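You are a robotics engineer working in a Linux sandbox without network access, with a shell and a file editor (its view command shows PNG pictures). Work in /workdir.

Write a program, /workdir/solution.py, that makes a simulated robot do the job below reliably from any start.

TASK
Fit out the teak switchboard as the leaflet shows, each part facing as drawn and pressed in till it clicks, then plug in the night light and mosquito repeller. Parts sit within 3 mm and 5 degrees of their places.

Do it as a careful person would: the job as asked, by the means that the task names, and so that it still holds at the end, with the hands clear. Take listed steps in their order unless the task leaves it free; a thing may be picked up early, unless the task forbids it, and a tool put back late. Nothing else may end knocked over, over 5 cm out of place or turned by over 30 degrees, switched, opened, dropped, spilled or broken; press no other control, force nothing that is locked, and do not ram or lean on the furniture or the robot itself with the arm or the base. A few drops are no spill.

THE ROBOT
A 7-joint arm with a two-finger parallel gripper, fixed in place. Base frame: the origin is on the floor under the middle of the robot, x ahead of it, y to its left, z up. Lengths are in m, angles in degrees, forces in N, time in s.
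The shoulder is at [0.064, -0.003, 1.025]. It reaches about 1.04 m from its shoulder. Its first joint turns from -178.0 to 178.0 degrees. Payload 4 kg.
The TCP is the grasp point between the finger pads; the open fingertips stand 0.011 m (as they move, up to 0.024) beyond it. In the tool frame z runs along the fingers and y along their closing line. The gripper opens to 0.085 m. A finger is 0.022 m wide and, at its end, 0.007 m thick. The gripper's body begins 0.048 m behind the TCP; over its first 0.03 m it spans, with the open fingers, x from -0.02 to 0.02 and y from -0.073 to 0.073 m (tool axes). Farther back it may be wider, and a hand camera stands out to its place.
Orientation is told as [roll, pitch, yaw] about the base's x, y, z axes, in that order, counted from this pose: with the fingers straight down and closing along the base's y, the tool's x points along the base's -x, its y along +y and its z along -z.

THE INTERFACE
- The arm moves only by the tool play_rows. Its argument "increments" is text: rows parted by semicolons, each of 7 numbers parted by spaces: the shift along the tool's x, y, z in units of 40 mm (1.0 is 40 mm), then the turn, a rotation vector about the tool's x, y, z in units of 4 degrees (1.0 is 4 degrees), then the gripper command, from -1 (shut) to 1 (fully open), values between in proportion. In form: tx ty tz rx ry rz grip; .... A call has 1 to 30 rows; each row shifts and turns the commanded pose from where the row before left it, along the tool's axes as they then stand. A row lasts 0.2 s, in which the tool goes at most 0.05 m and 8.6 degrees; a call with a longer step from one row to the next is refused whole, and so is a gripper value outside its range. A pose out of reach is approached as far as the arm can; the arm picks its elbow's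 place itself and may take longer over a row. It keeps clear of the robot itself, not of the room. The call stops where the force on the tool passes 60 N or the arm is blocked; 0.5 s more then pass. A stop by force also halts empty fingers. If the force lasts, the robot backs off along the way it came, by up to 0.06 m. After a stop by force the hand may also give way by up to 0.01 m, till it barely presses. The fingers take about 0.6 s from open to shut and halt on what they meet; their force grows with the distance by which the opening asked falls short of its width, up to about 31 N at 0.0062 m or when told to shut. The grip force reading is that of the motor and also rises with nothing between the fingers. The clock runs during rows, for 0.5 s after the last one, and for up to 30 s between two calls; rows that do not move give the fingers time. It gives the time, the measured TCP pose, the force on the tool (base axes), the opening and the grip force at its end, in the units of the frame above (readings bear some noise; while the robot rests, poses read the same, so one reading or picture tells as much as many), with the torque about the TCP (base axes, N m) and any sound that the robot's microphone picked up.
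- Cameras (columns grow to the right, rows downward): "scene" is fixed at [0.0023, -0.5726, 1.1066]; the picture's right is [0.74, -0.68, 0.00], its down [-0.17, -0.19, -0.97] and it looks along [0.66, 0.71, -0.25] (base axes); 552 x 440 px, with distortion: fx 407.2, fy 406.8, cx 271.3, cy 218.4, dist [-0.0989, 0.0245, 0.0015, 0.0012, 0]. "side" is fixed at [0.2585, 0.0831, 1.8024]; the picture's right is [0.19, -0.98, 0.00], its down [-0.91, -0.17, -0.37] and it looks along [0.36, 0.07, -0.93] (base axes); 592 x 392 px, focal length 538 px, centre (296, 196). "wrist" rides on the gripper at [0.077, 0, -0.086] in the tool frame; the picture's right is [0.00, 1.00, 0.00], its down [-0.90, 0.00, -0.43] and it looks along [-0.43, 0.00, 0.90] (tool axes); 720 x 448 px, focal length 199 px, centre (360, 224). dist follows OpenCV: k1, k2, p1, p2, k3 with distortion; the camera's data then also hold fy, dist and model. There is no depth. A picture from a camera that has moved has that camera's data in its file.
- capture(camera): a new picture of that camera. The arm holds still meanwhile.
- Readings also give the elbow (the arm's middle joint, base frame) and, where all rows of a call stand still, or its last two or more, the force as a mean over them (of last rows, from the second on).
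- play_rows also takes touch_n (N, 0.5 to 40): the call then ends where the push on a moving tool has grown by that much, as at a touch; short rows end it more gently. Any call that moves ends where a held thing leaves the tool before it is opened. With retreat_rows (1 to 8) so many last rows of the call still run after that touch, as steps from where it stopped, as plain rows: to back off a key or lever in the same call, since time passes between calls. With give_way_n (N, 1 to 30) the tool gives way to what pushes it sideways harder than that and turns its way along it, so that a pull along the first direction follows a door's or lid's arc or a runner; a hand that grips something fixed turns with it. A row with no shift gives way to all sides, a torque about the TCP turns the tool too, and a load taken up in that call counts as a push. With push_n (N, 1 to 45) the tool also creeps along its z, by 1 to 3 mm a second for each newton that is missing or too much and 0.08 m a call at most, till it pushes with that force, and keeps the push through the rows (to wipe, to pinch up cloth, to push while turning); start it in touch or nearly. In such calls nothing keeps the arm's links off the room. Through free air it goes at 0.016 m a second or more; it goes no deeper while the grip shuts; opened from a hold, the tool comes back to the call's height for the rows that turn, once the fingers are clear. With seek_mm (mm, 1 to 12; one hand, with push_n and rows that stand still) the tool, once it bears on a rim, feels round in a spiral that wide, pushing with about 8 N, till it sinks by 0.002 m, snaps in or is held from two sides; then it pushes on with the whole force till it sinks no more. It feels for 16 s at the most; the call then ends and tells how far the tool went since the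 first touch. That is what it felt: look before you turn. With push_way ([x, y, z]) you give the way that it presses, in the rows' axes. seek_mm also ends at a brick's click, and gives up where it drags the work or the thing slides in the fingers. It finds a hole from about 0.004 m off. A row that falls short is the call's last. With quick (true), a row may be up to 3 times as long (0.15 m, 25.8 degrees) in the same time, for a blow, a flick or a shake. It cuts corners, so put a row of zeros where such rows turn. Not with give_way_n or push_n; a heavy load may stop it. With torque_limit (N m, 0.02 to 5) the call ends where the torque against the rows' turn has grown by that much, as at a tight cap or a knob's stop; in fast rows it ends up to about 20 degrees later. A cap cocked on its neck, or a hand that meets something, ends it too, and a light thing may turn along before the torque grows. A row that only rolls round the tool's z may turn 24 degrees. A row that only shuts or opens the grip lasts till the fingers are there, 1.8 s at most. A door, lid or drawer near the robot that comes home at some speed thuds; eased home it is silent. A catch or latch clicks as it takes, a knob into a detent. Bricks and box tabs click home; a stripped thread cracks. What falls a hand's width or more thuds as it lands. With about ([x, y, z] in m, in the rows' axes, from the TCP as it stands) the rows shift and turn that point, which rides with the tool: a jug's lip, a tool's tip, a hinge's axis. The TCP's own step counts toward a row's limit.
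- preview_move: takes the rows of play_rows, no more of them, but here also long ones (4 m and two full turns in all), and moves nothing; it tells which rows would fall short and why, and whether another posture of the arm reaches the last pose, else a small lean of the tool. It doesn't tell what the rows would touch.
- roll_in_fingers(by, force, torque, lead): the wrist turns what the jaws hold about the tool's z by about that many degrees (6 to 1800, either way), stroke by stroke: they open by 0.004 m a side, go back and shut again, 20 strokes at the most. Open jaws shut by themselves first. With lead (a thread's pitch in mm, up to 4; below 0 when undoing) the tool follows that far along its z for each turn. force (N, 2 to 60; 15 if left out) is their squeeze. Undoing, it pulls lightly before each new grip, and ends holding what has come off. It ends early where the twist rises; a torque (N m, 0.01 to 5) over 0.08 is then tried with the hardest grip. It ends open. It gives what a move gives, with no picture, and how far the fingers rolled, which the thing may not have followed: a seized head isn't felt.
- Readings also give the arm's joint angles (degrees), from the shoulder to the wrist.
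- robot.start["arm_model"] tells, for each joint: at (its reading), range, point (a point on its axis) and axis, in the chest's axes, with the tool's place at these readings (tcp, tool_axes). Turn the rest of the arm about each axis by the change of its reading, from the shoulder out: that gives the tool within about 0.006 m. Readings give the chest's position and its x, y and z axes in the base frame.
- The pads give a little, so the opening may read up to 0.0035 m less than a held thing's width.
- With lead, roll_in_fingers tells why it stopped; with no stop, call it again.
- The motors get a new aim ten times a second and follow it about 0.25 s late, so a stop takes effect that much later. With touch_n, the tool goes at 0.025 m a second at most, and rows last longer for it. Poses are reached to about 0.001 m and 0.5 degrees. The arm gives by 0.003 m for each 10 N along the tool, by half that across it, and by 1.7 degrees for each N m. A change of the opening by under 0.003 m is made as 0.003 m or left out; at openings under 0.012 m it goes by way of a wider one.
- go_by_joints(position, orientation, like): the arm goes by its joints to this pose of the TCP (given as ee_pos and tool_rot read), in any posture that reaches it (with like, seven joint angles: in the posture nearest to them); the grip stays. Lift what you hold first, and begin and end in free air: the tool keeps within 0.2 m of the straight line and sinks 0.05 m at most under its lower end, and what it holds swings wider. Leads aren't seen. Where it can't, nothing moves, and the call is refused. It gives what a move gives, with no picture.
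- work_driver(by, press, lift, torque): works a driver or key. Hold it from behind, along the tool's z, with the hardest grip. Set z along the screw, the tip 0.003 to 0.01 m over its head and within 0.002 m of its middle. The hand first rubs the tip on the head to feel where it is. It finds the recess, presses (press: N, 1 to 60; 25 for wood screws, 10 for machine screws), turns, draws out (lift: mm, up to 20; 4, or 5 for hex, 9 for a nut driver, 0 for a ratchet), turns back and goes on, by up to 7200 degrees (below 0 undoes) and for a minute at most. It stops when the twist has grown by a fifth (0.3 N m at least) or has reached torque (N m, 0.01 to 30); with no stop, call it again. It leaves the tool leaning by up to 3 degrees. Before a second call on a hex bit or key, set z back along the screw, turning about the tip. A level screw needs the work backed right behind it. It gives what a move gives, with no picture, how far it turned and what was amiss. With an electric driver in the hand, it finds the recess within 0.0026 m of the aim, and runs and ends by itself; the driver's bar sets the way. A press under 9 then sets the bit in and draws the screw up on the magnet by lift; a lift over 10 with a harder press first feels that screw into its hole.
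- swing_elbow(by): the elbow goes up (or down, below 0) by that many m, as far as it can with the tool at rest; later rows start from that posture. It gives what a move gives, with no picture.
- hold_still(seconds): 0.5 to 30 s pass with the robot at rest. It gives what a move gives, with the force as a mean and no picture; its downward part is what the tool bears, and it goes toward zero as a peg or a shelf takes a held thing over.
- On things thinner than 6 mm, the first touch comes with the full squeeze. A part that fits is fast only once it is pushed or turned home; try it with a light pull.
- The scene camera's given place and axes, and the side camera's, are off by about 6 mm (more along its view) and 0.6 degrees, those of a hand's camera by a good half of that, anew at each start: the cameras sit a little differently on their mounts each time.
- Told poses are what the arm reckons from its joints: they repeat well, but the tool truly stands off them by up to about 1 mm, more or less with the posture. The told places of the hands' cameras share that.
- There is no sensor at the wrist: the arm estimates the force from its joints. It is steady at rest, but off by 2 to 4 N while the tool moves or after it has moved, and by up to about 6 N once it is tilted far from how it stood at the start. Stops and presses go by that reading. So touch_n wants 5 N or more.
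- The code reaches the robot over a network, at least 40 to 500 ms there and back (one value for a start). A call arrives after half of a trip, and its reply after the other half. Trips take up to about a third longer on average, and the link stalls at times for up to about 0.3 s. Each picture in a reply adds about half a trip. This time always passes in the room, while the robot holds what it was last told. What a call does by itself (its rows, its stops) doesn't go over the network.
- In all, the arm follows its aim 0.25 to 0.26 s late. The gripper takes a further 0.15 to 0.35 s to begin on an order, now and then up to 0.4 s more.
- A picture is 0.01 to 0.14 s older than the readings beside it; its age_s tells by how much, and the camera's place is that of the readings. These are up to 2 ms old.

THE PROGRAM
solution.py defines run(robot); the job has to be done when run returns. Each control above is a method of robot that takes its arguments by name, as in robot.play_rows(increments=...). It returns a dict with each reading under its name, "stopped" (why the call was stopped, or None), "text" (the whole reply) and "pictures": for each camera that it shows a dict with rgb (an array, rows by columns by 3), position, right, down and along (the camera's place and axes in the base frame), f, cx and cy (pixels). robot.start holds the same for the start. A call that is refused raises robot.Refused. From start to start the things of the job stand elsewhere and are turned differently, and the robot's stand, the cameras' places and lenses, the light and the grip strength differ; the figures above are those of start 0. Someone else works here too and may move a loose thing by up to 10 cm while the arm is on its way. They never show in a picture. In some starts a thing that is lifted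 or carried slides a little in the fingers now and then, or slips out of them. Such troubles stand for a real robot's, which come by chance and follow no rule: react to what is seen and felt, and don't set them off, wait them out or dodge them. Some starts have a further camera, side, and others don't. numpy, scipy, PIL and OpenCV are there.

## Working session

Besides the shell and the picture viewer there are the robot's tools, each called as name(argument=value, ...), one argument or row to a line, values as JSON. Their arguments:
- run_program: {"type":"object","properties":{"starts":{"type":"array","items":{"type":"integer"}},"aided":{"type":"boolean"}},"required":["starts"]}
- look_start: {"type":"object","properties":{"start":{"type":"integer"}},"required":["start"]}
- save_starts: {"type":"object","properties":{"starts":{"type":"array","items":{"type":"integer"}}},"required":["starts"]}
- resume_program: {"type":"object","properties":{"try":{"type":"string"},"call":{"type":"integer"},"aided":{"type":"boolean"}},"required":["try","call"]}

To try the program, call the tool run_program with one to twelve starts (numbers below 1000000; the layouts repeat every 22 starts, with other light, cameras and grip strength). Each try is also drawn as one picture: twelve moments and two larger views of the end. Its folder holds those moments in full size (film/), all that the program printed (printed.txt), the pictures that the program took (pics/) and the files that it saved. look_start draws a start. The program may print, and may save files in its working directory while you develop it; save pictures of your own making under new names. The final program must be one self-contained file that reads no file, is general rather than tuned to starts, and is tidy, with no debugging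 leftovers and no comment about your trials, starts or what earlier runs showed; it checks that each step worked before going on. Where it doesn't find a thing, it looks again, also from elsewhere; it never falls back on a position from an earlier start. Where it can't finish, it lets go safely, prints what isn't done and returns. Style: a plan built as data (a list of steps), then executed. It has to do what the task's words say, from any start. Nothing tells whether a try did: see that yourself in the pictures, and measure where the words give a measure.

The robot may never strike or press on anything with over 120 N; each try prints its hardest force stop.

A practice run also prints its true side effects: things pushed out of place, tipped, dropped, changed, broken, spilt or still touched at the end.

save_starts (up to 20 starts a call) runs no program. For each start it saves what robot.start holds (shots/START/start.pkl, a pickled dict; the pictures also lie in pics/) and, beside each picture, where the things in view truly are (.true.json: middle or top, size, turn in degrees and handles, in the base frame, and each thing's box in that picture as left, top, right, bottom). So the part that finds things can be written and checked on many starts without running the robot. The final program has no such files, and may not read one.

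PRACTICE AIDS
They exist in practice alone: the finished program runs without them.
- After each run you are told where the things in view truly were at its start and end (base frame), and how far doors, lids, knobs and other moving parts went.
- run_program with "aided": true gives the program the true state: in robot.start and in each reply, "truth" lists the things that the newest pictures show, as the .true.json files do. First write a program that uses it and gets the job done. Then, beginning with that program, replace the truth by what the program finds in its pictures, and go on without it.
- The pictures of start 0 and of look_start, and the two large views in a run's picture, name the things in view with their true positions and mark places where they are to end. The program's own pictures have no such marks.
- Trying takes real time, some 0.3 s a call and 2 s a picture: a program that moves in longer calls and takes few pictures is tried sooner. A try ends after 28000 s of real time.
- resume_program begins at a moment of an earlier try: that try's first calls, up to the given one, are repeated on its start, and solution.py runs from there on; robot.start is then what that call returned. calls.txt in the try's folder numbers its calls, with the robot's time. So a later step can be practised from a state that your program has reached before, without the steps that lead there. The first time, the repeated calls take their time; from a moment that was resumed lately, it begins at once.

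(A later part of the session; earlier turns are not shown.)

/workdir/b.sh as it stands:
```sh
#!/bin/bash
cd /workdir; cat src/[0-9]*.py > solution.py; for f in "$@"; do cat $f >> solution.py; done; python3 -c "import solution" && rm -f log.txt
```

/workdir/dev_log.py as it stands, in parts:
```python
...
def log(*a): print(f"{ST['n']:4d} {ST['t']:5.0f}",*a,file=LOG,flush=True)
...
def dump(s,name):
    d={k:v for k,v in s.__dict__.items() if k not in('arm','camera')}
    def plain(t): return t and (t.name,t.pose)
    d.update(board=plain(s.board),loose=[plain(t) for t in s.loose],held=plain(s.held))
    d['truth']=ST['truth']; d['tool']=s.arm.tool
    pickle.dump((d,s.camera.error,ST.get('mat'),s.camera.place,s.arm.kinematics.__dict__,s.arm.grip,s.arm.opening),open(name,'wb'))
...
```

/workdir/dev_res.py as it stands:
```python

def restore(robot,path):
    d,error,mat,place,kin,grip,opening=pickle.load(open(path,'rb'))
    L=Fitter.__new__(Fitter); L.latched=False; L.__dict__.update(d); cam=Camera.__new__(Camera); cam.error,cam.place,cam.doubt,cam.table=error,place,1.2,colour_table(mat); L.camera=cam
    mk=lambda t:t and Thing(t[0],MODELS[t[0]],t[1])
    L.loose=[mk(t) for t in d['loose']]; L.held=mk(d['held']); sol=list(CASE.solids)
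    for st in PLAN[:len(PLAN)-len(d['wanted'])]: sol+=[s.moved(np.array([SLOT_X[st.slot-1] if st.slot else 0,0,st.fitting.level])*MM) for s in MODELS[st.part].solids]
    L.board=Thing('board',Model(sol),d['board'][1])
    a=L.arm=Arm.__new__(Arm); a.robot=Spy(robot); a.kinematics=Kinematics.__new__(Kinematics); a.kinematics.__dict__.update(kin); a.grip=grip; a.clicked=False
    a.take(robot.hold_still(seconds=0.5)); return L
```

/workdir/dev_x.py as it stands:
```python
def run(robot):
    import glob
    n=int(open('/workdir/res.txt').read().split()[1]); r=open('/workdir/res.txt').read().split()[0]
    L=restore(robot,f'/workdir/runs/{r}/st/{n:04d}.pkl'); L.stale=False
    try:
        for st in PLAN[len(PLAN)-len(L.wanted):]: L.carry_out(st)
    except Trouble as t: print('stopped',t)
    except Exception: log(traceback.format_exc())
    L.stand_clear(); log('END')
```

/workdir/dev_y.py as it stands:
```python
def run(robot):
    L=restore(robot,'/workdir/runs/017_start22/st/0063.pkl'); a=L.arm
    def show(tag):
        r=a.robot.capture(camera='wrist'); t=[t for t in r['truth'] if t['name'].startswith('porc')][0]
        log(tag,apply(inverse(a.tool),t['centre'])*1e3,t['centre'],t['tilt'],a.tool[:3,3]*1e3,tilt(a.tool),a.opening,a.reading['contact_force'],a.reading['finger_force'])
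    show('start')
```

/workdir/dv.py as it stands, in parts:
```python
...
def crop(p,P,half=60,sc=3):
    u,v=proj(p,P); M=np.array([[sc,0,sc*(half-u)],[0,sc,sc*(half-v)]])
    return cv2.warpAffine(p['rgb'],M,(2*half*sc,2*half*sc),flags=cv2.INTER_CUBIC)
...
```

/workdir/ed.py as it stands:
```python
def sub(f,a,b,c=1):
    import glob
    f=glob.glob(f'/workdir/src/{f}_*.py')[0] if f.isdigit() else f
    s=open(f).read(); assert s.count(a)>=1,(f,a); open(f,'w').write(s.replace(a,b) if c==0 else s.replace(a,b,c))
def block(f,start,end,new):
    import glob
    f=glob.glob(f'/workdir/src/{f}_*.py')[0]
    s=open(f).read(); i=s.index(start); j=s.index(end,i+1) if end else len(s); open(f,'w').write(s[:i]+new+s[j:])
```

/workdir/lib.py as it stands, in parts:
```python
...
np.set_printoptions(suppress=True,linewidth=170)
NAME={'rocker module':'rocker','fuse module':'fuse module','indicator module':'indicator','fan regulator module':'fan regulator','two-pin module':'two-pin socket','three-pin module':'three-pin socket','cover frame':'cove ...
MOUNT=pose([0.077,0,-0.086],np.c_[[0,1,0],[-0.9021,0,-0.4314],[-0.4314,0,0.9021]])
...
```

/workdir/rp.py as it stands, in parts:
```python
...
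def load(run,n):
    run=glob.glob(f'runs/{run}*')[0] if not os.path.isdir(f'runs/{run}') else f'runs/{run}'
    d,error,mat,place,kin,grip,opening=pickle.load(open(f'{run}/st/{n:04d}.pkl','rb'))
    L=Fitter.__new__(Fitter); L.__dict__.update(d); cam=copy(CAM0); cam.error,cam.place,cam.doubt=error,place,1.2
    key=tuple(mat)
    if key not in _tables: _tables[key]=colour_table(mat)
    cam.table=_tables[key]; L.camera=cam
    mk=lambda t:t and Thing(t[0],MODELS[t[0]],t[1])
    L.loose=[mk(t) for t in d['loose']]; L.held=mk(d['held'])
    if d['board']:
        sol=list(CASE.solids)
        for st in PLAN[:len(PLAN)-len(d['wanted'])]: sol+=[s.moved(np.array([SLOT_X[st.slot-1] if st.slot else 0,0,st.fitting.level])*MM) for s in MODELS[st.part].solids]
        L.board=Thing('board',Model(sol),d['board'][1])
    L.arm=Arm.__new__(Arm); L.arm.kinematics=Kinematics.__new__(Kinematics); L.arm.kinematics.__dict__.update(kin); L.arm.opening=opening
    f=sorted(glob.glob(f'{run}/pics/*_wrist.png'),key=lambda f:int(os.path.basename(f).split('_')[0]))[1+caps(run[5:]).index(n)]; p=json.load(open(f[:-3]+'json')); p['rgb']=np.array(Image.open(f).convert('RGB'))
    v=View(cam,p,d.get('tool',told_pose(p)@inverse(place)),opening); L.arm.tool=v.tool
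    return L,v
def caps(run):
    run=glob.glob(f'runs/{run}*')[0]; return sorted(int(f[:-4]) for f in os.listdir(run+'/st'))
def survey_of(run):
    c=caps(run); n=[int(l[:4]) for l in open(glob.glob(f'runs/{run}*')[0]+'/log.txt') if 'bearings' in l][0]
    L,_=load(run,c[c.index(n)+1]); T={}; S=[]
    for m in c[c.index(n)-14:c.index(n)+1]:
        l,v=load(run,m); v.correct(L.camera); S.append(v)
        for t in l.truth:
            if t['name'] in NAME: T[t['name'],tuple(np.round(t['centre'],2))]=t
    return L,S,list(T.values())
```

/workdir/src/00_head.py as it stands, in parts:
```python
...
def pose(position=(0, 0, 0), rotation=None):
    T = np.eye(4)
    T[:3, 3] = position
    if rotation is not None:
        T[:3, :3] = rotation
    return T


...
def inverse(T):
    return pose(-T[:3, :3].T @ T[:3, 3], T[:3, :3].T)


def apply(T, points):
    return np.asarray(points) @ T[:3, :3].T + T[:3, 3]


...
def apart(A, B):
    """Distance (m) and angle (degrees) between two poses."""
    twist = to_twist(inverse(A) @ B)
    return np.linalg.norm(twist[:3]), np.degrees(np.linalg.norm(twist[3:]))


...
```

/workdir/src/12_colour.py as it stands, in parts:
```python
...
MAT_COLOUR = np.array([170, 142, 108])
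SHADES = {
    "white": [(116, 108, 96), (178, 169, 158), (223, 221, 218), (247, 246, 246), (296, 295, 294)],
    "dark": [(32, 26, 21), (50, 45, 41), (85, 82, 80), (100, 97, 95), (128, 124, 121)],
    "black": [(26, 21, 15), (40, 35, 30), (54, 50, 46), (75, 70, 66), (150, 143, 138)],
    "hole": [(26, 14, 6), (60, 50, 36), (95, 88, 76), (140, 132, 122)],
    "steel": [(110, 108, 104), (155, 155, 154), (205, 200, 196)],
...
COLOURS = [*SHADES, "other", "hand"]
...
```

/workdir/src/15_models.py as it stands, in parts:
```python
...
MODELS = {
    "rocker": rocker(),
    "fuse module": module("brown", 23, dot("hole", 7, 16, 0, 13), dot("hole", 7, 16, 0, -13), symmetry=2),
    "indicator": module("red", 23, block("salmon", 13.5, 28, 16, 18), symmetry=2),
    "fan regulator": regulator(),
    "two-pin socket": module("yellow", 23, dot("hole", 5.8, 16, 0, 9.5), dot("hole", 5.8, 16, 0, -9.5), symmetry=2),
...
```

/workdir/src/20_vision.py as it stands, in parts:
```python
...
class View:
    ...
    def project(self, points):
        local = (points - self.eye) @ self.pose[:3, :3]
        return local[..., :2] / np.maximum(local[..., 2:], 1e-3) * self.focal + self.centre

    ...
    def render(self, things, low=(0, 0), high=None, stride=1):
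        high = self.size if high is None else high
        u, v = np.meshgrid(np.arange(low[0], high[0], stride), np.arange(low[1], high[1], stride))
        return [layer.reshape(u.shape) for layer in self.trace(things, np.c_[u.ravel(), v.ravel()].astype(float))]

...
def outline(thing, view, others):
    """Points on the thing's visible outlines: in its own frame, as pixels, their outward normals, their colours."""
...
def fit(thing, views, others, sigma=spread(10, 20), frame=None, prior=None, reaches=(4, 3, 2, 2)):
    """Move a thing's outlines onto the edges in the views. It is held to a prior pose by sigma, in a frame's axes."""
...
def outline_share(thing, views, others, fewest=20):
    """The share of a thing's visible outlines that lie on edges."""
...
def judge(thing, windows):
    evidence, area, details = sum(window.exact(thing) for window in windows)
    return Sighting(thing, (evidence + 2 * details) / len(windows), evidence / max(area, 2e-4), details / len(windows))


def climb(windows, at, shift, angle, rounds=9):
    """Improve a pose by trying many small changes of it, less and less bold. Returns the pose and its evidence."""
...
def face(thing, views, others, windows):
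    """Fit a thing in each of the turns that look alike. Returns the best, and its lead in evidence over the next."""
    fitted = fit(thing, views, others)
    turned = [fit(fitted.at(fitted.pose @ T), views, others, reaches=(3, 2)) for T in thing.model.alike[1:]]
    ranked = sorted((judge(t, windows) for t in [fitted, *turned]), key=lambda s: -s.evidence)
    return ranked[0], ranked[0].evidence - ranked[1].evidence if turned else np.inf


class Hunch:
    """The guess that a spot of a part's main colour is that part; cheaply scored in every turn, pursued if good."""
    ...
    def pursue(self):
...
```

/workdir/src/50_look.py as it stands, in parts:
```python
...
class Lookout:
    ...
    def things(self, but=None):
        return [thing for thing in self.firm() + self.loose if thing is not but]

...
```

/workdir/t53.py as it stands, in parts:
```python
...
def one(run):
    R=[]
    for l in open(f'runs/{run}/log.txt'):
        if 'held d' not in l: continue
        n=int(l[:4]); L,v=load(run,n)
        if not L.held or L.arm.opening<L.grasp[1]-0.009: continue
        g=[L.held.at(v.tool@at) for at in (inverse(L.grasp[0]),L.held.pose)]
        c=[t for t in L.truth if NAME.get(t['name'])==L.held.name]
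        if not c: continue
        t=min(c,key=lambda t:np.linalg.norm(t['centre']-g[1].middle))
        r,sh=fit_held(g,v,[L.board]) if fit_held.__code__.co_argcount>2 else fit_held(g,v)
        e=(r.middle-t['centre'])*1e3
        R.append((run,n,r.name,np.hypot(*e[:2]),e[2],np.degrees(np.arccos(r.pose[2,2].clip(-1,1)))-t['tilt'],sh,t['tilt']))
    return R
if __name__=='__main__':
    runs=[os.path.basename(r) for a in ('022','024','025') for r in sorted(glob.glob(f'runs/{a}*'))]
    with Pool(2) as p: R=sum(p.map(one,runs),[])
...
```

```bash
cd /workdir && echo "025_start147 555" > res.txt && sed -i 's/L.stale=False/L.stale=False; L.oriented=True/' dev_x.py && echo "SURVEY=SURVEY[4:]" > dev_y.py && ./b.sh dev_log.py dev_res.py dev_x.py dev_y.py
```

```text
(no output)
```

resume_program(
  try="025_start147",
  call=555,
  aided=true,
)

```text
start 147: the program ran to its end; ended at 1844 s after 250 calls; force stops 0; side effects: none; picture: runs/026_start147/film.png
truly, at the start (base frame, m): rocker module middle [0.46, 0.455, 0.758], turned 115.0 degrees; rocker module middle [0.567, 0.52, 0.767], turned 0.0 degrees; rocker module middle [0.665, 0.003, 0.758], turned -72.0 degrees; rocker module middle [0.529, -0.19, 0.758], turned -82.0 degrees; fuse module middle [0.58, 0.46, 0.758], turned 120.0 degrees; indicator module middle [0.506, 0.392, 0.758], turned -156.0 degrees; fan regulator module middle [0.509, 0.549, 0.77], turned -125.0 degrees; two-pin module middle [0.408, 0.002, 0.752], turned 180.0 degrees; three-pin module middle [0.508, -0.067, 0.765], turned -84.0 degrees; cover frame middle [0.487, 0.19, 0.761], turned -90.0 degrees; porcelain fuse carrier middle [0.745, 0.35, 0.758], turned -58.0 degrees; regulator cap middle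 [0.553, -0.243, 0.756], turned 108.0 degrees; night light middle [0.659, -0.055, 0.782], turned -90.0 degrees; mosquito repeller middle [0.708, -0.136, 0.767], turned -24.0 degrees; teak switch case middle [0.617, 0.19, 0.769], turned -90.0 degrees; switchboard work board middle [0.597, 0.19, 0.749], turned -90.0 degrees
truly, at the end (base frame, m): rocker module middle [0.617, 0.24, 0.791], turned -89.0 degrees; rocker module middle [0.617, 0.164, 0.791], turned -90.0 degrees; rocker module middle [0.617, 0.112, 0.791], turned -89.0 degrees; rocker module middle [0.617, 0.266, 0.791], turned -89.0 degrees; fuse module middle [0.617, 0.318, 0.789], turned -89.0 degrees; indicator module middle [0.617, 0.292, 0.79], turned -90.0 degrees; fan regulator module middle [0.617, 0.202, 0.795], turned -90.0 degrees; two-pin module middle [0.617, 0.138, 0.789], turned -90.0 degrees; three-pin module middle [0.617, 0.074, 0.789], turned -90.0 degrees; cover frame middle [0.617, 0.19, 0.797], turned 90.0 degrees; porcelain fuse carrier middle [0.618, 0.318, 0.812], turned -89.0 degrees; regulator cap middle [0.618, 0.202, 0.816], turned 36.0 degrees; night light middle [0.618, 0.138, 0.826], turned -90.0 degrees; mosquito repeller middle [0.617, 0.074, 0.818], turned -90.0 degrees; teak switch case middle [0.617, 0.19, 0.769], turned -90.0 degrees; switchboard work board middle [0.597, 0.19, 0.749], turned -90.0 degrees
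fuse carrier: the fuse carrier is not where it was
```

```bash
cd /workdir && ls runs | tail -3 && awk '/FITTED fuse carrier/{print;exit} 1' runs/026_start147/log.txt | grep -v "board True\|  off " | cut -c1-175; grep -n "def survey" -A26 src/50_look.py
```

```text
025_start146
025_start147
026_start147
  39  1344 survey {'afresh': False} 3 3
  51  1386     lead 0.0 share None
  51  1386 TROUBLE the fuse carrier is not where it was
  89  1460 survey {'afresh': False} 3 3
 100  1485     lead inf share 0.92
 100  1485 inspect fuse carrier [-161.  129.  -33.] moved [1.1 6.2] ERR [1.9 0.2 0.8] tilt 102.5/102 yaw 122.2/-58.0 True
 100  1485 plan 43.1 w 43 c 4.3 y [ 0.2 -1.   0.1] 12 > 12 stage [-178. -136.  -32.] ptilt 103
 109  1536 picked 43.7 refit [-0.1 -0.  -0.1  0.1 -0.2  0. ] short [-0. -0.  1.]
 113  1546     held d [-0.4  0.5 -0.2] [ 0.5 -0.2 -0. ] true d [ 0.3 -0.1  0.5] sh 1.03 ERR [0.9 0.3 0.5] tilt 103.4/103 yaw -31.2/148.0
 116  1552 let go [-177.4 -136.3  -32.4  102.6   58.8  -81.7] False
 127  1571     lead inf share 0.9
 127  1571 inspect fuse carrier [-181. -141.  -34.] moved [0.7 1.2] ERR [0.1 1.  0.2] tilt 101.7/102 yaw -28.3/150.0 True
 127  1571 plan 19.7 w 42 c 4.1 y [-0.  1. -0.] 62 > 40 final [0. 0. 8.] ptilt 0
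 135  1608 picked 42.0 refit [ 0.   0.  -0.  -0.1 -0.1 -0.1] short [ 0. -0.  0.]
 139  1618     held d [0.1 0.2 0.1] [-0.3  0.   0.2] true d [0.3 1.1 1.8] sh 1.01 ERR [ 0.9 -0.9  1.4] tilt 0.3/0 yaw 89.8/-90.0
 141  1622     held d [-0.1  0.3  0. ] [0.2 0.5 0.2] true d [-0.2  1.5  2.5] sh 1.02 ERR [ 1.2 -1.6  1.9] tilt 0.6/0 yaw 90.1/-89.0
 144  1628 let go [-127.3    0.6   22.6   -0.2    0.5 -180. ] False
 152  1645   heard snap
 153  1646 touch -0.1
 154  1646 FITTED fuse carrier ERR [-0.1  0.7  1.1] tilt 0.0/0 yaw -89.9/-89.0 real 879 cpu 81 pics 49
185:    def survey(self, name, shift, afresh):
186-        """Look over the whole table again, and closer at spots of its colour while the named part is missing.
187-        If afresh, nothing that was thought to lie beside the board is trusted."""
188-        views = self.tour(shift)
189-        if not self.follow_board(views):
190-            heading = heading_of(self.board.pose[:3, 0])
191-            rough = sweep(self.board.model, views, [self.board.pose[2, 3]], 4 * MM, (heading - 45, heading + 45))
192-            board = find_long(self.board, views, fixtures(self.bench), rough, spread((15, 15, 0.15), (0.05, 0.05, 6)))
193-            if not board:
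194-                raise Trouble("the switchboard is out of sight")
195-            self.board = board.at(level(board.pose, self.bench[2, 3]))
196-        if afresh:
197-            back = inverse(self.board.pose)
198-            self.loose = [thing for thing in self.loose if np.all(abs(apply(back, thing.middle))[:2] < CASE.high[:2])]
199-        self.take_stock(views)
200-        if not self.known(name):
201-            colour = MODELS[name].solids[0].colour
202-            for point in spots({colour: 3}, views, self.things(), self.bench)[colour]:
203-                x, y, _ = apply(inverse(self.bench), point) / MM
204-                views += sum((self.snap_from(x, y, 150, heading, 15) for heading in (30, 90, 150)), [])
205-            self.take_stock(views)
206-
207-    def miss(self, thing):
208-        """Strike out a thing that is not at its place; it may be anywhere now."""
209-        self.loose.remove(thing)
210-        self.stale = True
211-        return Trouble(f"the {thing.name} is not where it was")
```

```bash
cd /workdir && export OMP_NUM_THREADS=1 OPENBLAS_NUM_THREADS=1 && cat > t54.py <<'E'
from rp import *
np.set_printoptions(precision=0)
run='026_start147'; c=caps(run); print(c[:50])
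n=[m for m in c if m>39][0]
d=pickle.load(open(f'runs/{run}/st/{n:04d}.pkl','rb'))[0]
for name,T in d['loose']: print(name,apply(inverse(d['bench']),apply(T,MODELS[name].middle))*1e3,np.degrees(np.arccos(T[2,2])))
print(sorted(os.listdir(f'runs/{run}/pics'))[:6])
E
python3 t54.py
```

```text
[3, 5, 7, 9, 11, 13, 15, 17, 19, 21, 24, 26, 30, 32, 34, 37, 39, 42, 46, 51, 53, 55, 57, 59, 61, 63, 65, 67, 69, 71, 73, 75, 77, 79, 83, 87, 89, 93, 95, 100, 105, 113, 119, 123, 127, 131, 139, 141, 154, 158]
mosquito repeller [326.  91. -25.] 90.44223220933341
night light [245.  42. -10.] 0.5266568888187805
fuse carrier [-154.  134.  -31.] 27.411579411983507
['613_wrist.json', '613_wrist.png', '615_wrist.json', '615_wrist.png', '617_wrist.json', '617_wrist.png']
```

```bash
cd /workdir && export OMP_NUM_THREADS=1 OPENBLAS_NUM_THREADS=1 && python3 - <<'E'
from ed import *
sub('/workdir/rp.py',"[1+caps(run[5:]).index(n)]; p=","[caps(run[5:]).index(n)-len(caps(run[5:]))]; p=")
sub('/workdir/rp.py',"for m in c[c.index(n)-14:c.index(n)+1]:","for m in c[1:c.index(n)+1]:")
E
ls runs/026_start147/pics | wc -l; ls runs/026_start147/st | wc -l; ls runs/025_start147/pics/*wrist.png | wc -l;  ls runs/025_start147/st | wc -l
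cat > t55.py <<'E'
from rp import *
np.set_printoptions(precision=1)
run='026_start147'; LV=[load(run,m) for m in (42,46,51)]; L=LV[-1][0]; V=[v for _,v in LV]
part=[t for t in L.loose if t.name=='fuse carrier'][0]; others=L.things(part)
hunch = Hunch(part.name, apply(part.pose, part.model.solids[0].middle), V, others); print(len(hunch.views),hunch.score)
tiles=[]
for th in (part,hunch.pursue().thing):
    s,lead=face(th,hunch.views,others,hunch.windows); t=s.thing
    print(apply(inverse(L.bench),t.middle)*1e3,np.degrees(np.arccos(t.pose[2,2])),s.evidence*1e4,s.match,outline_share(t,hunch.views,others))
    for v in V:
        p=v.project(part.middle); a=np.array(Image.fromarray(v.rgb.astype('uint8')).crop((int(p[0])-100,int(p[1])-100,int(p[0])+100,int(p[1])+100)).resize((400,400),Image.BICUBIC))
        for q in outline(t,v,others)[1]: cv2.circle(a,tuple(((q-p.astype(int)+100.5)*2).astype(int)),1,(255,0,0),-1)
        tiles.append(a)
Image.fromarray(np.vstack([np.hstack(tiles[:3]),np.hstack(tiles[3:])])).save('v/a.png')
E
python3 t55.py; sed -n '/^def best_views/,/^def face/p' src/20_vision.py
```

```text
136
68
267
266
3 0.00035092717420422826
[-155.4  135.3  -32.4] 28.416601437163038 2.6177144487994473 0.2772324879981873 0.5099337748344371
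[-160.7  136.2  -38.6] 45.56981523872035 5.506077199106302 0.5681874991132521 0.547945205479452
def best_views(views, point, count):
    """The views that show a point best: near, from above, not behind the hand."""
    def merit(view):
        pixel = view.project(point)
        if not view.inside(pixel, 15) or view.trace([], pixel[None])[0][0] == HAND:
            return 0
        to = view.eye - point
        return to[2] / (to @ to)
    return [view for worth, view in sorted(((merit(v), v) for v in views), key=lambda p: -p[0])[:count] if worth > 0]


def judge(thing, windows):
    evidence, area, details = sum(window.exact(thing) for window in windows)
    return Sighting(thing, (evidence + 2 * details) / len(windows), evidence / max(area, 2e-4), details / len(windows))


def climb(windows, at, shift, angle, rounds=9):
    """Improve a pose by trying many small changes of it, less and less bold. Returns the pose and its evidence."""
    rng, middle = np.random.default_rng(1), windows[0].model.middle
    maps = [window.blurred(1.2 * MM) for window in windows]
    rotation, centre = at[:3, :3], apply(at, middle)
    for k in range(rounds):
        twists = rng.normal(size=(140, 6)) * spread(shift / MM, angle) * 0.76 ** k
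        twists[0] = 0
        rotations = Rotation.from_rotvec(twists[:, 3:]).as_matrix() @ rotation
        origins = centre + twists[:, :3] - rotations @ middle
        scores = sum(w.rough(m, rotations, origins, 160)[:, 0] for w, m in zip(windows, maps))
        best = twists[np.argsort(-scores)[:7]].mean(0)
        rotation, centre = Rotation.from_rotvec(best[3:]).as_matrix() @ rotation, centre + best[:3]
    return pose(centre - rotation @ middle, rotation), scores.max() / len(windows)


def face(thing, views, others, windows):
```

View /workdir/v/a.png

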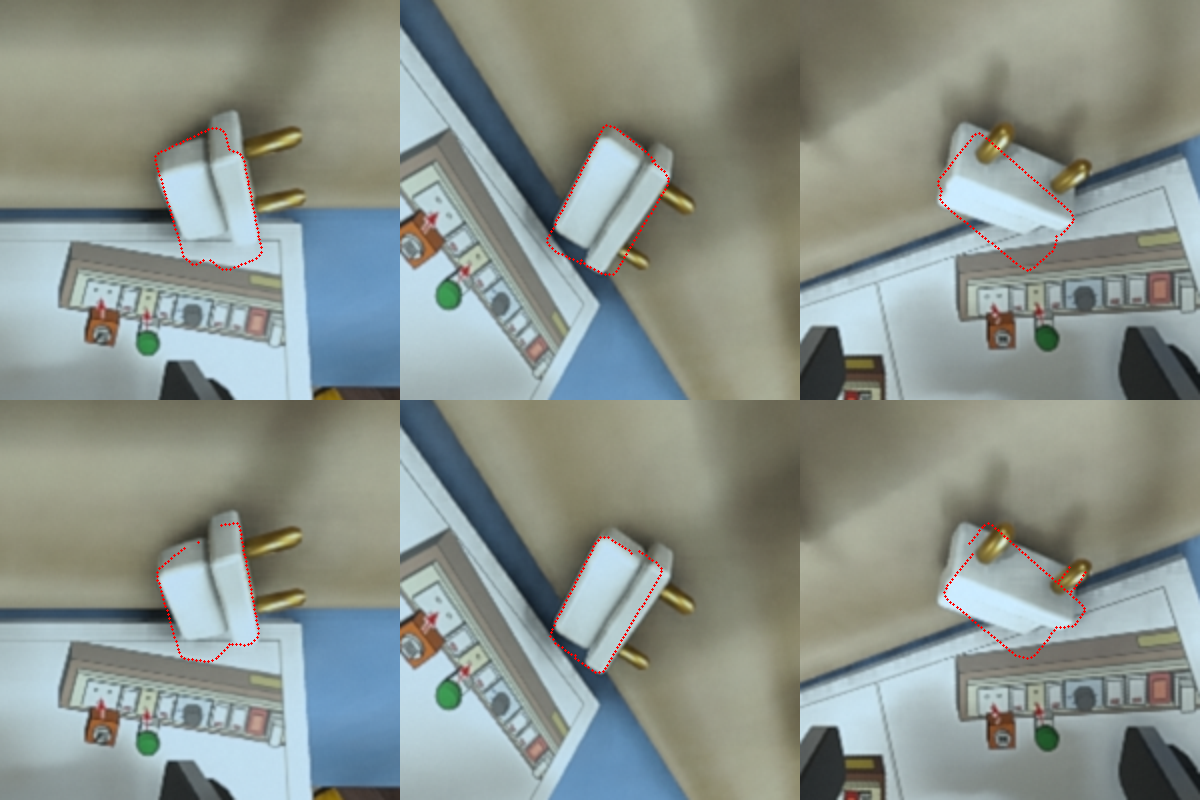

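```bash
cd /workdir && export OMP_NUM_THREADS=1 OPENBLAS_NUM_THREADS=1 && cat > t56.py <<'E'
from rp import *
np.set_printoptions(precision=1)
run='026_start147'; LV=[load(run,m) for m in (42,46,51)]; L=LV[-1][0]; V=[v for _,v in LV]
part=[t for t in L.loose if t.name=='fuse carrier'][0]; others=L.things(part)
true=[t for t in load(run,105)[0].loose if t.name=='fuse carrier'][0]
h = Hunch(part.name, apply(part.pose, part.model.solids[0].middle), V, others)
s=judge(fit(true,V,others),h.windows); print('true',s.evidence*1e4,s.match,s.details*1e4,outline_share(s.thing,V,others), 'rough',climb(h.windows,true.pose,0.001,2,3)[1]*1e4,'hunch',h.score*1e4)
print('mat',pickle.load(open(f'runs/{run}/st/0042.pkl','rb'))[2])
tiles=[]
for w in h.windows:
    v=w.view; col=v.render([s.thing],w.low,w.high)[0]; rgb=v.rgb[w.low[1]:w.high[1],w.low[0]:w.high[0]]
    px=rgb[col==COLOURS.index('white')]; o=np.argsort(px[:,1]); print([px[o[int(q*len(o))]] for q in (.1,.3,.5,.7,.9)])
    k=w.model.colours.index(COLOURS.index('white')); e=w.maps[k].astype(float)
    tiles.append(np.vstack([cv2.resize(x.astype('uint8'),(330,330)) for x in (rgb,np.dstack([np.clip(-e*60,0,255),np.clip(e*60,0,255),e*0]))]))
Image.fromarray(np.hstack(tiles)).save('v/a.png')
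E
python3 t56.py
```

```text
true 13.943876874608735 0.7976442377838541 2.985561237703129 0.8026030368763557 rough 6.989008952339304 hunch 3.5092717420422828
mat [132. 132. 114.]
[array([131., 137., 127.], dtype=float32), array([166., 184., 186.], dtype=float32), array([182., 202., 201.], dtype=float32), array([187., 209., 214.], dtype=float32), array([194., 220., 229.], dtype=float32)]
[array([134., 145., 142.], dtype=float32), array([153., 167., 168.], dtype=float32), array([168., 184., 184.], dtype=float32), array([201., 225., 235.], dtype=float32), array([205., 235., 253.], dtype=float32)]
[array([120., 130., 126.], dtype=float32), array([146., 163., 165.], dtype=float32), array([185., 206., 209.], dtype=float32), array([191., 218., 230.], dtype=float32), array([194., 222., 237.], dtype=float32)]
```

View /workdir/v/a.png

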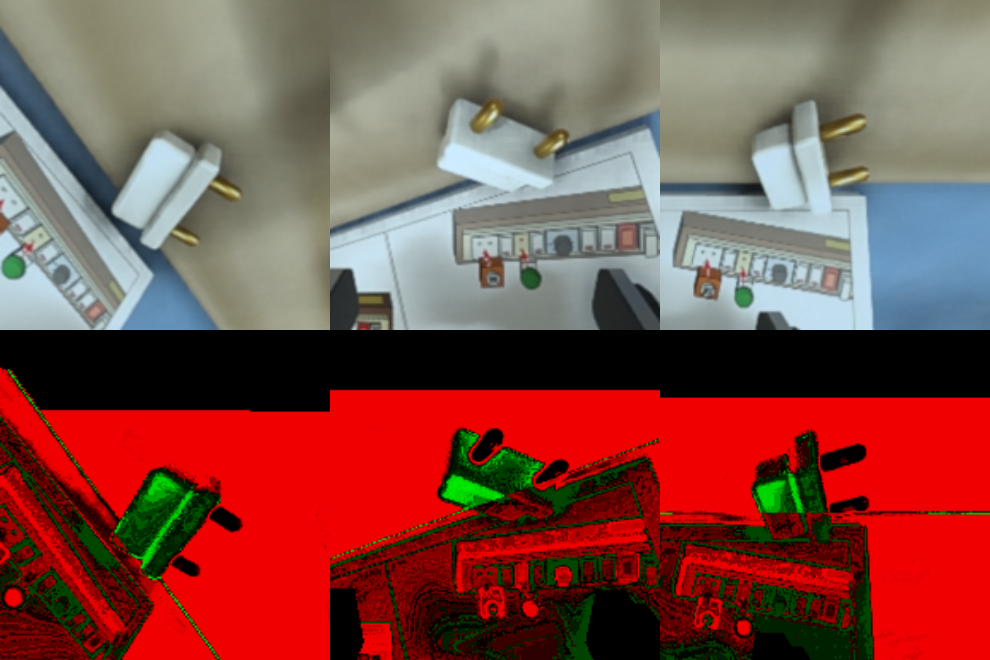

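```bash
cd /workdir && export OMP_NUM_THREADS=1 OPENBLAS_NUM_THREADS=1 && cat > t57.py <<'E'
from rp import *
from multiprocessing import Pool
from scipy.ndimage import binary_erosion
def one(run):
    L,S,T=survey_of(run); out={}
    R=[v.render(L.things(),stride=2)[0] for v in S]
    for c in ('mat','grey','white','yellow','teak','table','brown','red','orange','pine','cream'):
        px=np.vstack([v.rgb[::2,::2][binary_erosion(r==COLOURS.index(c),iterations=1)] for v,r in zip(S,R)])
        if c in('white','yellow'): px=px[(px[:,1]>np.median(px[:,1]))]; px=px[px.max(1)<252] if (px.max(1)<252).sum()>50 else px
        out[c]=np.median(px,0) if len(px) else np.full(3,np.nan)
    out['used']=pickle.load(open(f'runs/{run}/st/{caps(run)[12]:04d}.pkl','rb'))[2]
    return out
runs=[os.path.basename(r) for a in ('021','022','024','025') for r in sorted(glob.glob(f'runs/{a}*'))]
with Pool(2) as p: R=p.map(one,runs)
pickle.dump((runs,R),open('/tmp/col.pkl','wb'))
ch=lambda c:np.array([np.log(c[0]/c[2]),np.log(c[1]/np.sqrt(c[0]*c[2]))])
np.set_printoptions(precision=0)
for r,o in zip(runs,R):
    print(r[-3:],o['used'],*[f"{c[:3]} {(ch(o[c])-ch(o['used']))*100}" for c in ('grey','white','yellow','teak','table','red')],'wl %.2f'%(o['white'][1]/o['used'][1]),'gl %.2f'%(o['grey'][1]/o['used'][1]))
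print([ (c,(ch(np.array(SHADES[c][k],float))-ch(MAT_COLOUR))*100) for c,k in (('grey',1),('white',2),('yellow',2),('teak',1),('table',1))])
E
python3 t57.py
```

```text
t34 [182. 151. 117.] gre [-41.  -7.] whi [-46.  -4.] yel [-18.   8.] tea [25. -8.] tab [-71.  -4.] red [123. -61.] wl 1.61 gl 0.68
t35 [163. 136. 103.] gre [-42.  -6.] whi [-45.  -5.] yel [-2.  9.] tea [26. -7.] tab [-73.  -3.] red [128. -57.] wl 1.77 gl 0.68
t42 [179. 149. 117.] gre [-40.  -4.] whi [-40.  -2.] yel [-23.   7.] tea [26. -6.] tab [-71.  -2.] red [112. -63.] wl 1.67 gl 0.71
t45 [159. 135. 102.] gre [-42.  -6.] whi [-44.  -5.] yel [-13.   7.] tea [26. -7.] tab [-72.  -3.] red [138. -70.] wl 1.84 gl 0.70
t50 [151. 125.  93.] gre [-43.  -7.] whi [-46.  -6.] yel [-9.  6.] tea [27. -9.] tab [-74.  -4.] red [121. -69.] wl 1.83 gl 0.67
t51 [204. 172. 131.] gre [-42.  -6.] whi [nan nan] yel [-15.   9.] tea [25. -9.] tab [-71.  -3.] red [124. -63.] wl nan gl 0.69
t38 [187. 159. 120.] gre [-42.  -6.] whi [-44.  -6.] yel [-23.   5.] tea [23. -7.] tab [-72.  -3.] red [124. -55.] wl 1.60 gl 0.67
t39 [139. 119.  90.] gre [-45.  -7.] whi [-46.  -6.] yel [-6.  6.] tea [27. -8.] tab [-75.  -4.] red [128. -71.] wl 1.82 gl 0.66
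t46 [180. 139. 100.] gre [-42.  -6.] whi [-52.  -1.] yel [-16.   9.] tea [25. -9.] tab [-75.  -3.] red [130. -70.] wl 1.81 gl 0.68
t47 [170. 143. 106.] gre [-40.  -7.] whi [-45.  -5.] yel [-11.   8.] tea [29. -7.] tab [-72.  -3.] red [127. -68.] wl 1.69 gl 0.66
t52 [178. 153. 115.] gre [-41.  -6.] whi [-44.  -7.] yel [-15.   7.] tea [26. -8.] tab [-72.  -3.] red [116. -67.] wl 1.67 gl 0.65
t56 [171. 137. 101.] gre [-40.  -7.] whi [-49.  -5.] yel [-20.   8.] tea [26. -8.] tab [-72.  -4.] red [125. -55.] wl 1.74 gl 0.68
t67 [192. 162. 125.] gre [-43.  -5.] whi [-43.  -4.] yel [-43.  -4.] tea [25. -8.] tab [-73.  -3.] red [129. -71.] wl 1.57 gl 0.69
t73 [170. 140. 107.] gre [-42.  -8.] whi [-46.  -4.] yel [3. 7.] tea [26. -8.] tab [-73.  -4.] red [126. -62.] wl 1.82 gl 0.66
114 [158. 136. 105.] gre [-42.  -6.] whi [-43.  -5.] yel [-3.  8.] tea [24. -7.] tab [-74.  -3.] red [104. -63.] wl 1.79 gl 0.71
132 [176. 150. 116.] gre [-40.  -6.] whi [-42.  -5.] yel [-21.   5.] tea [27. -7.] tab [-72.  -3.] red [127. -69.] wl 1.70 gl 0.70
133 [184. 154. 117.] gre [-41.  -6.] whi [-45.  -5.] yel [-23.   6.] tea [28. -6.] tab [-71.  -3.] red [130. -68.] wl 1.66 gl 0.68
137 [158. 137. 108.] gre [-42.  -6.] whi [-36.  -4.] yel [-3.  8.] tea [27. -6.] tab [-73.  -3.] red [126. -70.] wl 1.81 gl 0.72
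141 [186. 155. 119.] gre [-41.  -6.] whi [-45.  -4.] yel [3. 9.] tea [25. -7.] tab [-71.  -2.] red [115. -66.] wl 1.65 gl 0.70
142 [186. 157. 118.] gre [-43.  -6.] whi [-46.  -6.] yel [-19.   7.] tea [26. -8.] tab [-73.  -3.] red [128. -69.] wl 1.62 gl 0.66
143 [192. 162. 127.] gre [-40.  -6.] whi [-41.  -4.] yel [-27.   4.] tea [26. -7.] tab [-71.  -3.] red [115. -55.] wl 1.57 gl 0.69
146 [156. 131.  98.] gre [-41.  -6.] whi [-46.  -5.] yel [-11.   8.] tea [27. -7.] tab [-73.  -3.] red [113. -66.] wl 1.84 gl 0.69
147 [132. 132. 114.] gre [-42.  -6.] whi [-37.  -5.] yel [-8.  7.] tea [27. -7.] tab [-72.  -2.] red [118. -69.] wl 1.70 gl 0.70
[('grey', array([-41.,  -6.])), ('white', array([-43.,  -4.])), ('yellow', array([-5.,  9.])), ('teak', array([39., -6.])), ('table', array([-71.,  -2.]))]
```

```bash
cd /workdir && export OMP_NUM_THREADS=1 OPENBLAS_NUM_THREADS=1 && cat > t58.py <<'E'
"collect inspect cases: (run, calls, name, good pose)"
from rp import *
from multiprocessing import Pool
from scipy.ndimage import binary_erosion
def cases(run):
    c=caps(run); out=[]
    for l in open(f'runs/{run}/log.txt'):
        if ' inspect ' in l and 'cover' not in l:
            n=int(l[:4]); k=c.index(n)
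            if k+1<len(c): out.append((run,c[k-2:k+1],c[k+1],l[l.index('inspect')+8:l.index('[')-1]))
    return out
def one(run):
    px={}
    for run,ns,nxt,name in cases(run):
        L=load(run,nxt)[0]; th=L.loose[0]
        if th.name!=name: continue
        mat=pickle.load(open(f'runs/{run}/st/{nxt:04d}.pkl','rb'))[2]
        for n in ns:
            v=load(run,n)[1]; col,_,own,_=v.render([th,*L.things(th)],stride=2)
            for c in th.model.colours:
                m=binary_erosion((col==c)&(own==0)); a=v.rgb[::2,::2][m]
                px.setdefault((name,COLOURS[c]),[]).append(np.c_[a*MAT_COLOUR/mat,a.max(1),v.table[c,v.code[::2,::2][m]]])
    return {k:np.vstack(a) for k,a in px.items()}
if __name__=='__main__':
    runs=[os.path.basename(r) for a in ('021','022','024','025') for r in sorted(glob.glob(f'runs/{a}*'))]
    with Pool(2) as p: R=p.map(one,runs)
    pickle.dump((runs,R),open('/tmp/px.pkl','wb'))
E
time python3 t58.py; cat > t59.py <<'E'
from lib import *
from PIL import Image
runs,R=pickle.load(open('/tmp/px.pkl','rb')); tiles=[]
for key in [('fuse carrier','white'),('rocker','white'),('three-pin socket','white'),('night light','white'),('two-pin socket','yellow'),('fan regulator','white')]:
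    a=np.vstack([r[key] for r in R if key in r]); a=a[a[:,3]<252]
    xy=lambda a:(a[:,1]*1.3,250-np.log(a[:,0]/a[:,2])*300)
    x,y=xy(a+1e-3); H=np.histogram2d(y,x,bins=(150,200),range=((0,300),(0,400)))[0]
    im=cv2.resize(np.dstack([np.clip((H/H.max())**0.4*255,0,255)]*3).astype('uint8'),(400,300),interpolation=0)
    for c,col in (('white',(0,255,0)),('yellow',(255,255,0)),('mat',(255,80,0)),('cream',(0,200,255))):
        cv2.polylines(im,[np.array(xy(np.array(SHADES[c],float))).T.astype(np.int32)],False,col,1)
    cv2.putText(im,key[0],(3,14),0,0.5,(255,255,255),1); tiles.append(im)
    print(key,np.round([np.mean(r[key][:,4]) for r in R if key in r],1))
Image.fromarray(np.vstack([np.hstack(tiles[:3]),np.hstack(tiles[3:])])).save('v/a.png')
E
python3 t59.py
```

```text
('fuse carrier', 'white') [4.7 3.2 4.5 3.5 4.1 5.5 4.7 4.1 4.1 3.8 4.6 3.4 4.2 4.4 4.9 2.9 4.5 4.5 4.7 3.7]
('rocker', 'white') [5.1 4.1 4.7 4.6 4.7 7.3 6.8 5.  5.2 4.7 5.1 4.4 6.2 4.5 4.8 5.3 5.5 4.7 5.6 5.6 6.2 4.5 4.1]
('three-pin socket', 'white') [6.5 5.2 6.3 4.4 5.1 6.2 5.2 4.4 4.9 6.2 5.4 5.5 5.9 5.  6.5 7.2 6.2 7.  6.4 4.8 3.5]
('night light', 'white') [3.5 3.  4.5 3.5 4.  4.6 4.1 5.7 4.4 3.4 3.4 3.4 4.9 3.2 2.6 3.6 3.5 3.2]
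('two-pin socket', 'yellow') [4.8 4.4 4.9 4.9 4.8 5.  4.7 5.1 4.7 4.7 4.4 4.4 4.9 5.3 4.8 4.6 4.5 4.9 5.1 4.9 4.9]
('fan regulator', 'white') [4.6 3.6 5.2 3.6 3.9 3.6 4.1 2.8 3.7 3.4 4.3 3.2 4.6 5.2 5.7 4.6 4.8 4.4 5.4 4.1 5. ]
real	2m12.688s
user	3m56.841s
sys	0m7.751s
```

View /workdir/v/a.png

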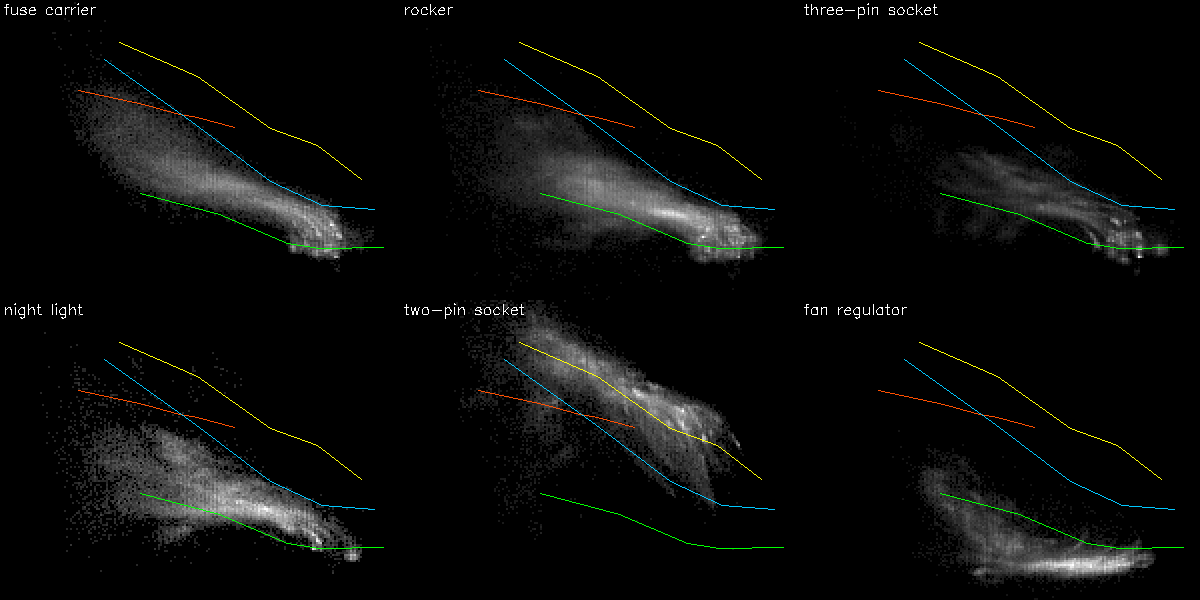

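```bash
cd /workdir && export OMP_NUM_THREADS=1 OPENBLAS_NUM_THREADS=1 && cat > t60.py <<'E'
from lib import *
runs,R=pickle.load(open('/tmp/px.pkl','rb'))
keys=sorted({k for r in R for k in r})
for key in keys:
    a=np.vstack([r[key] for r in R if key in r])
    if len(a)<3000: continue
    o=np.argsort(a[:,:3].sum(1)); a=a[o]; n=len(a)
    print(key[0][:9],key[1],n//1000,'ll %.1f'%a[:,4].mean(),[tuple(int(x) for x in np.median(a[int(max(q-.02,0)*n):int((q+.02)*n),:3],0)) for q in (.03,.2,.4,.6,.8,.97)])
E
python3 t60.py
cat > t61.py <<'E'
"cold inspect benchmark"
from t58 import *
def one(run):
    out=[]
    for run,ns,nxt,name in cases(run):
        L=load(run,nxt)[0]; th=L.loose[0]
        if th.name!=name or name in('regulator cap','indicator'): continue
        V=[load(run,n)[1] for n in ns]; others=L.things(th); rng=np.random.default_rng(nxt)
        h=Hunch(name,apply(th.pose,th.model.solids[0].middle)+rng.normal(0,0.003,3),V,others)
        if not h.views: continue
        s=h.pursue(); sh=outline_share(s.thing,h.views,others); d=min((apart(th.pose@T,s.thing.pose) for T in th.model.same),key=lambda p:p[1])
        ref=judge(th,h.windows)
        out.append((run,ns[-1],name,d[0]*1e3,d[1],s.match,sh,ref.match,h.score*1e4))
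    return out
if __name__=='__main__':
    runs=[os.path.basename(r) for a in ('022','025') for r in sorted(glob.glob(f'runs/{a}*'))]
    with Pool(2) as p: R=sum(p.map(one,runs,1),[])
    for name in MODELS:
        a=np.array([r[3:] for r in R if r[2]==name])
        if len(a): print(f'{name:18s} n{len(a):3d} wrong {np.sum((a[:,0]>3)|(a[:,1]>8))} match min {a[:,4].min():.1f} p10 {np.percentile(a[:,4],10):.1f} med {np.median(a[:,4]):.1f} score min {a[:,5].min():.1f}')
    print([(r[0][-3:],r[1],r[2][:6],round(r[4])) for r in R if r[3]>3 or r[4]>8])
E
time python3 t61.py
```

```text
fan regul dark 9 ll 6.6 [(34, 28, 22), (42, 37, 33), (49, 43, 38), (51, 46, 43), (55, 51, 48), (65, 60, 56)]
fan regul white 118 ll 4.3 [(130, 125, 116), (175, 179, 182), (202, 209, 213), (218, 225, 229), (232, 238, 241), (259, 260, 261)]
fuse carr brass 7 ll 4.3 [(94, 62, 17), (124, 84, 30), (145, 103, 41), (172, 130, 59), (223, 182, 102), (262, 244, 184)]
fuse carr white 101 ll 4.2 [(115, 99, 80), (175, 159, 139), (229, 217, 199), (237, 234, 227), (251, 246, 237), (270, 264, 258)]
fuse modu brown 97 ll 4.6 [(72, 42, 24), (104, 61, 38), (133, 77, 51), (153, 88, 59), (170, 111, 87), (244, 234, 230)]
fuse modu dark 62 ll 6.6 [(36, 30, 25), (54, 49, 45), (78, 75, 74), (92, 89, 88), (102, 98, 98), (129, 125, 123)]
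indicator dark 54 ll 6.7 [(37, 31, 25), (51, 45, 41), (75, 71, 71), (88, 85, 85), (101, 97, 96), (128, 124, 122)]
indicator red 79 ll 3.9 [(100, 23, 14), (147, 38, 27), (197, 40, 32), (222, 45, 37), (234, 64, 56), (241, 227, 225)]
indicator salmon 16 ll 4.3 [(117, 40, 18), (170, 61, 32), (202, 75, 40), (231, 101, 62), (250, 112, 72), (253, 141, 112)]
mosquito  brass 6 ll 4.3 [(85, 42, 5), (110, 70, 21), (133, 90, 33), (161, 117, 50), (204, 162, 87), (255, 243, 183)]
mosquito  dark 3 ll 2.2 [(24, 16, 7), (72, 63, 53), (147, 135, 122), (173, 161, 147), (219, 212, 201), (241, 235, 237)]
mosquito  orange 122 ll 4.3 [(120, 59, 18), (168, 86, 31), (202, 106, 40), (227, 125, 48), (240, 150, 71), (251, 182, 127)]
mosquito  white 18 ll 4.3 [(121, 104, 92), (161, 147, 133), (190, 174, 159), (217, 202, 186), (231, 227, 221), (253, 253, 247)]
night lig green 79 ll 5.2 [(49, 95, 45), (60, 126, 59), (68, 145, 69), (77, 164, 80), (89, 187, 94), (133, 219, 131)]
night lig white 45 ll 4.0 [(103, 93, 79), (157, 144, 128), (186, 173, 157), (213, 201, 186), (235, 231, 220), (253, 260, 259)]
regulator black 68 ll 6.4 [(23, 19, 14), (36, 28, 21), (42, 36, 31), (53, 48, 44), (71, 66, 62), (138, 132, 128)]
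rocker dark 218 ll 6.7 [(38, 34, 29), (52, 47, 44), (69, 66, 65), (87, 84, 83), (100, 96, 95), (123, 119, 117)]
rocker red 4 ll 4.4 [(110, 26, 16), (142, 34, 23), (184, 43, 32), (216, 52, 43), (231, 72, 64), (240, 134, 126)]
rocker white 354 ll 5.1 [(132, 118, 102), (182, 168, 152), (219, 210, 203), (233, 230, 226), (248, 244, 237), (273, 266, 261)]
three-pin dark 18 ll 6.4 [(36, 31, 26), (46, 40, 36), (52, 46, 41), (55, 51, 49), (70, 66, 63), (105, 101, 100)]
three-pin hole 3 ll 5.7 [(35, 31, 27), (60, 55, 47), (76, 70, 61), (94, 87, 78), (116, 108, 98), (144, 136, 123)]
three-pin white 172 ll 5.6 [(162, 146, 127), (214, 200, 183), (233, 230, 229), (243, 240, 235), (262, 258, 254), (276, 272, 267)]
two-pin s dark 48 ll 6.7 [(36, 30, 26), (49, 44, 40), (66, 62, 61), (79, 76, 75), (91, 87, 86), (108, 104, 102)]
two-pin s yellow 85 ll 4.8 [(121, 101, 63), (163, 139, 88), (203, 178, 120), (229, 207, 146), (243, 224, 162), (270, 252, 192)]
rocker             n 96 wrong 0 match min 2.2 p10 2.7 med 3.2 score min 13.8
fuse module        n 28 wrong 0 match min 1.5 p10 2.5 med 2.9 score min 4.1
fan regulator      n 15 wrong 0 match min 2.3 p10 2.4 med 3.0 score min 36.3
two-pin socket     n 22 wrong 0 match min 1.7 p10 2.4 med 2.8 score min 6.4
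three-pin socket   n 16 wrong 0 match min 2.3 p10 2.7 med 3.2 score min 30.2
fuse carrier       n 28 wrong 0 match min 0.9 p10 1.4 med 2.0 score min 1.2
night light        n 20 wrong 1 match min 2.3 p10 2.5 med 2.7 score min 20.0
mosquito repeller  n 25 wrong 1 match min 2.3 p10 2.5 med 2.9 score min 26.8
[('t38', 631, 'night ', 7), ('143', 655, 'mosqui', 11)]
real	2m59.174s
user	5m45.303s
sys	0m4.095s
```

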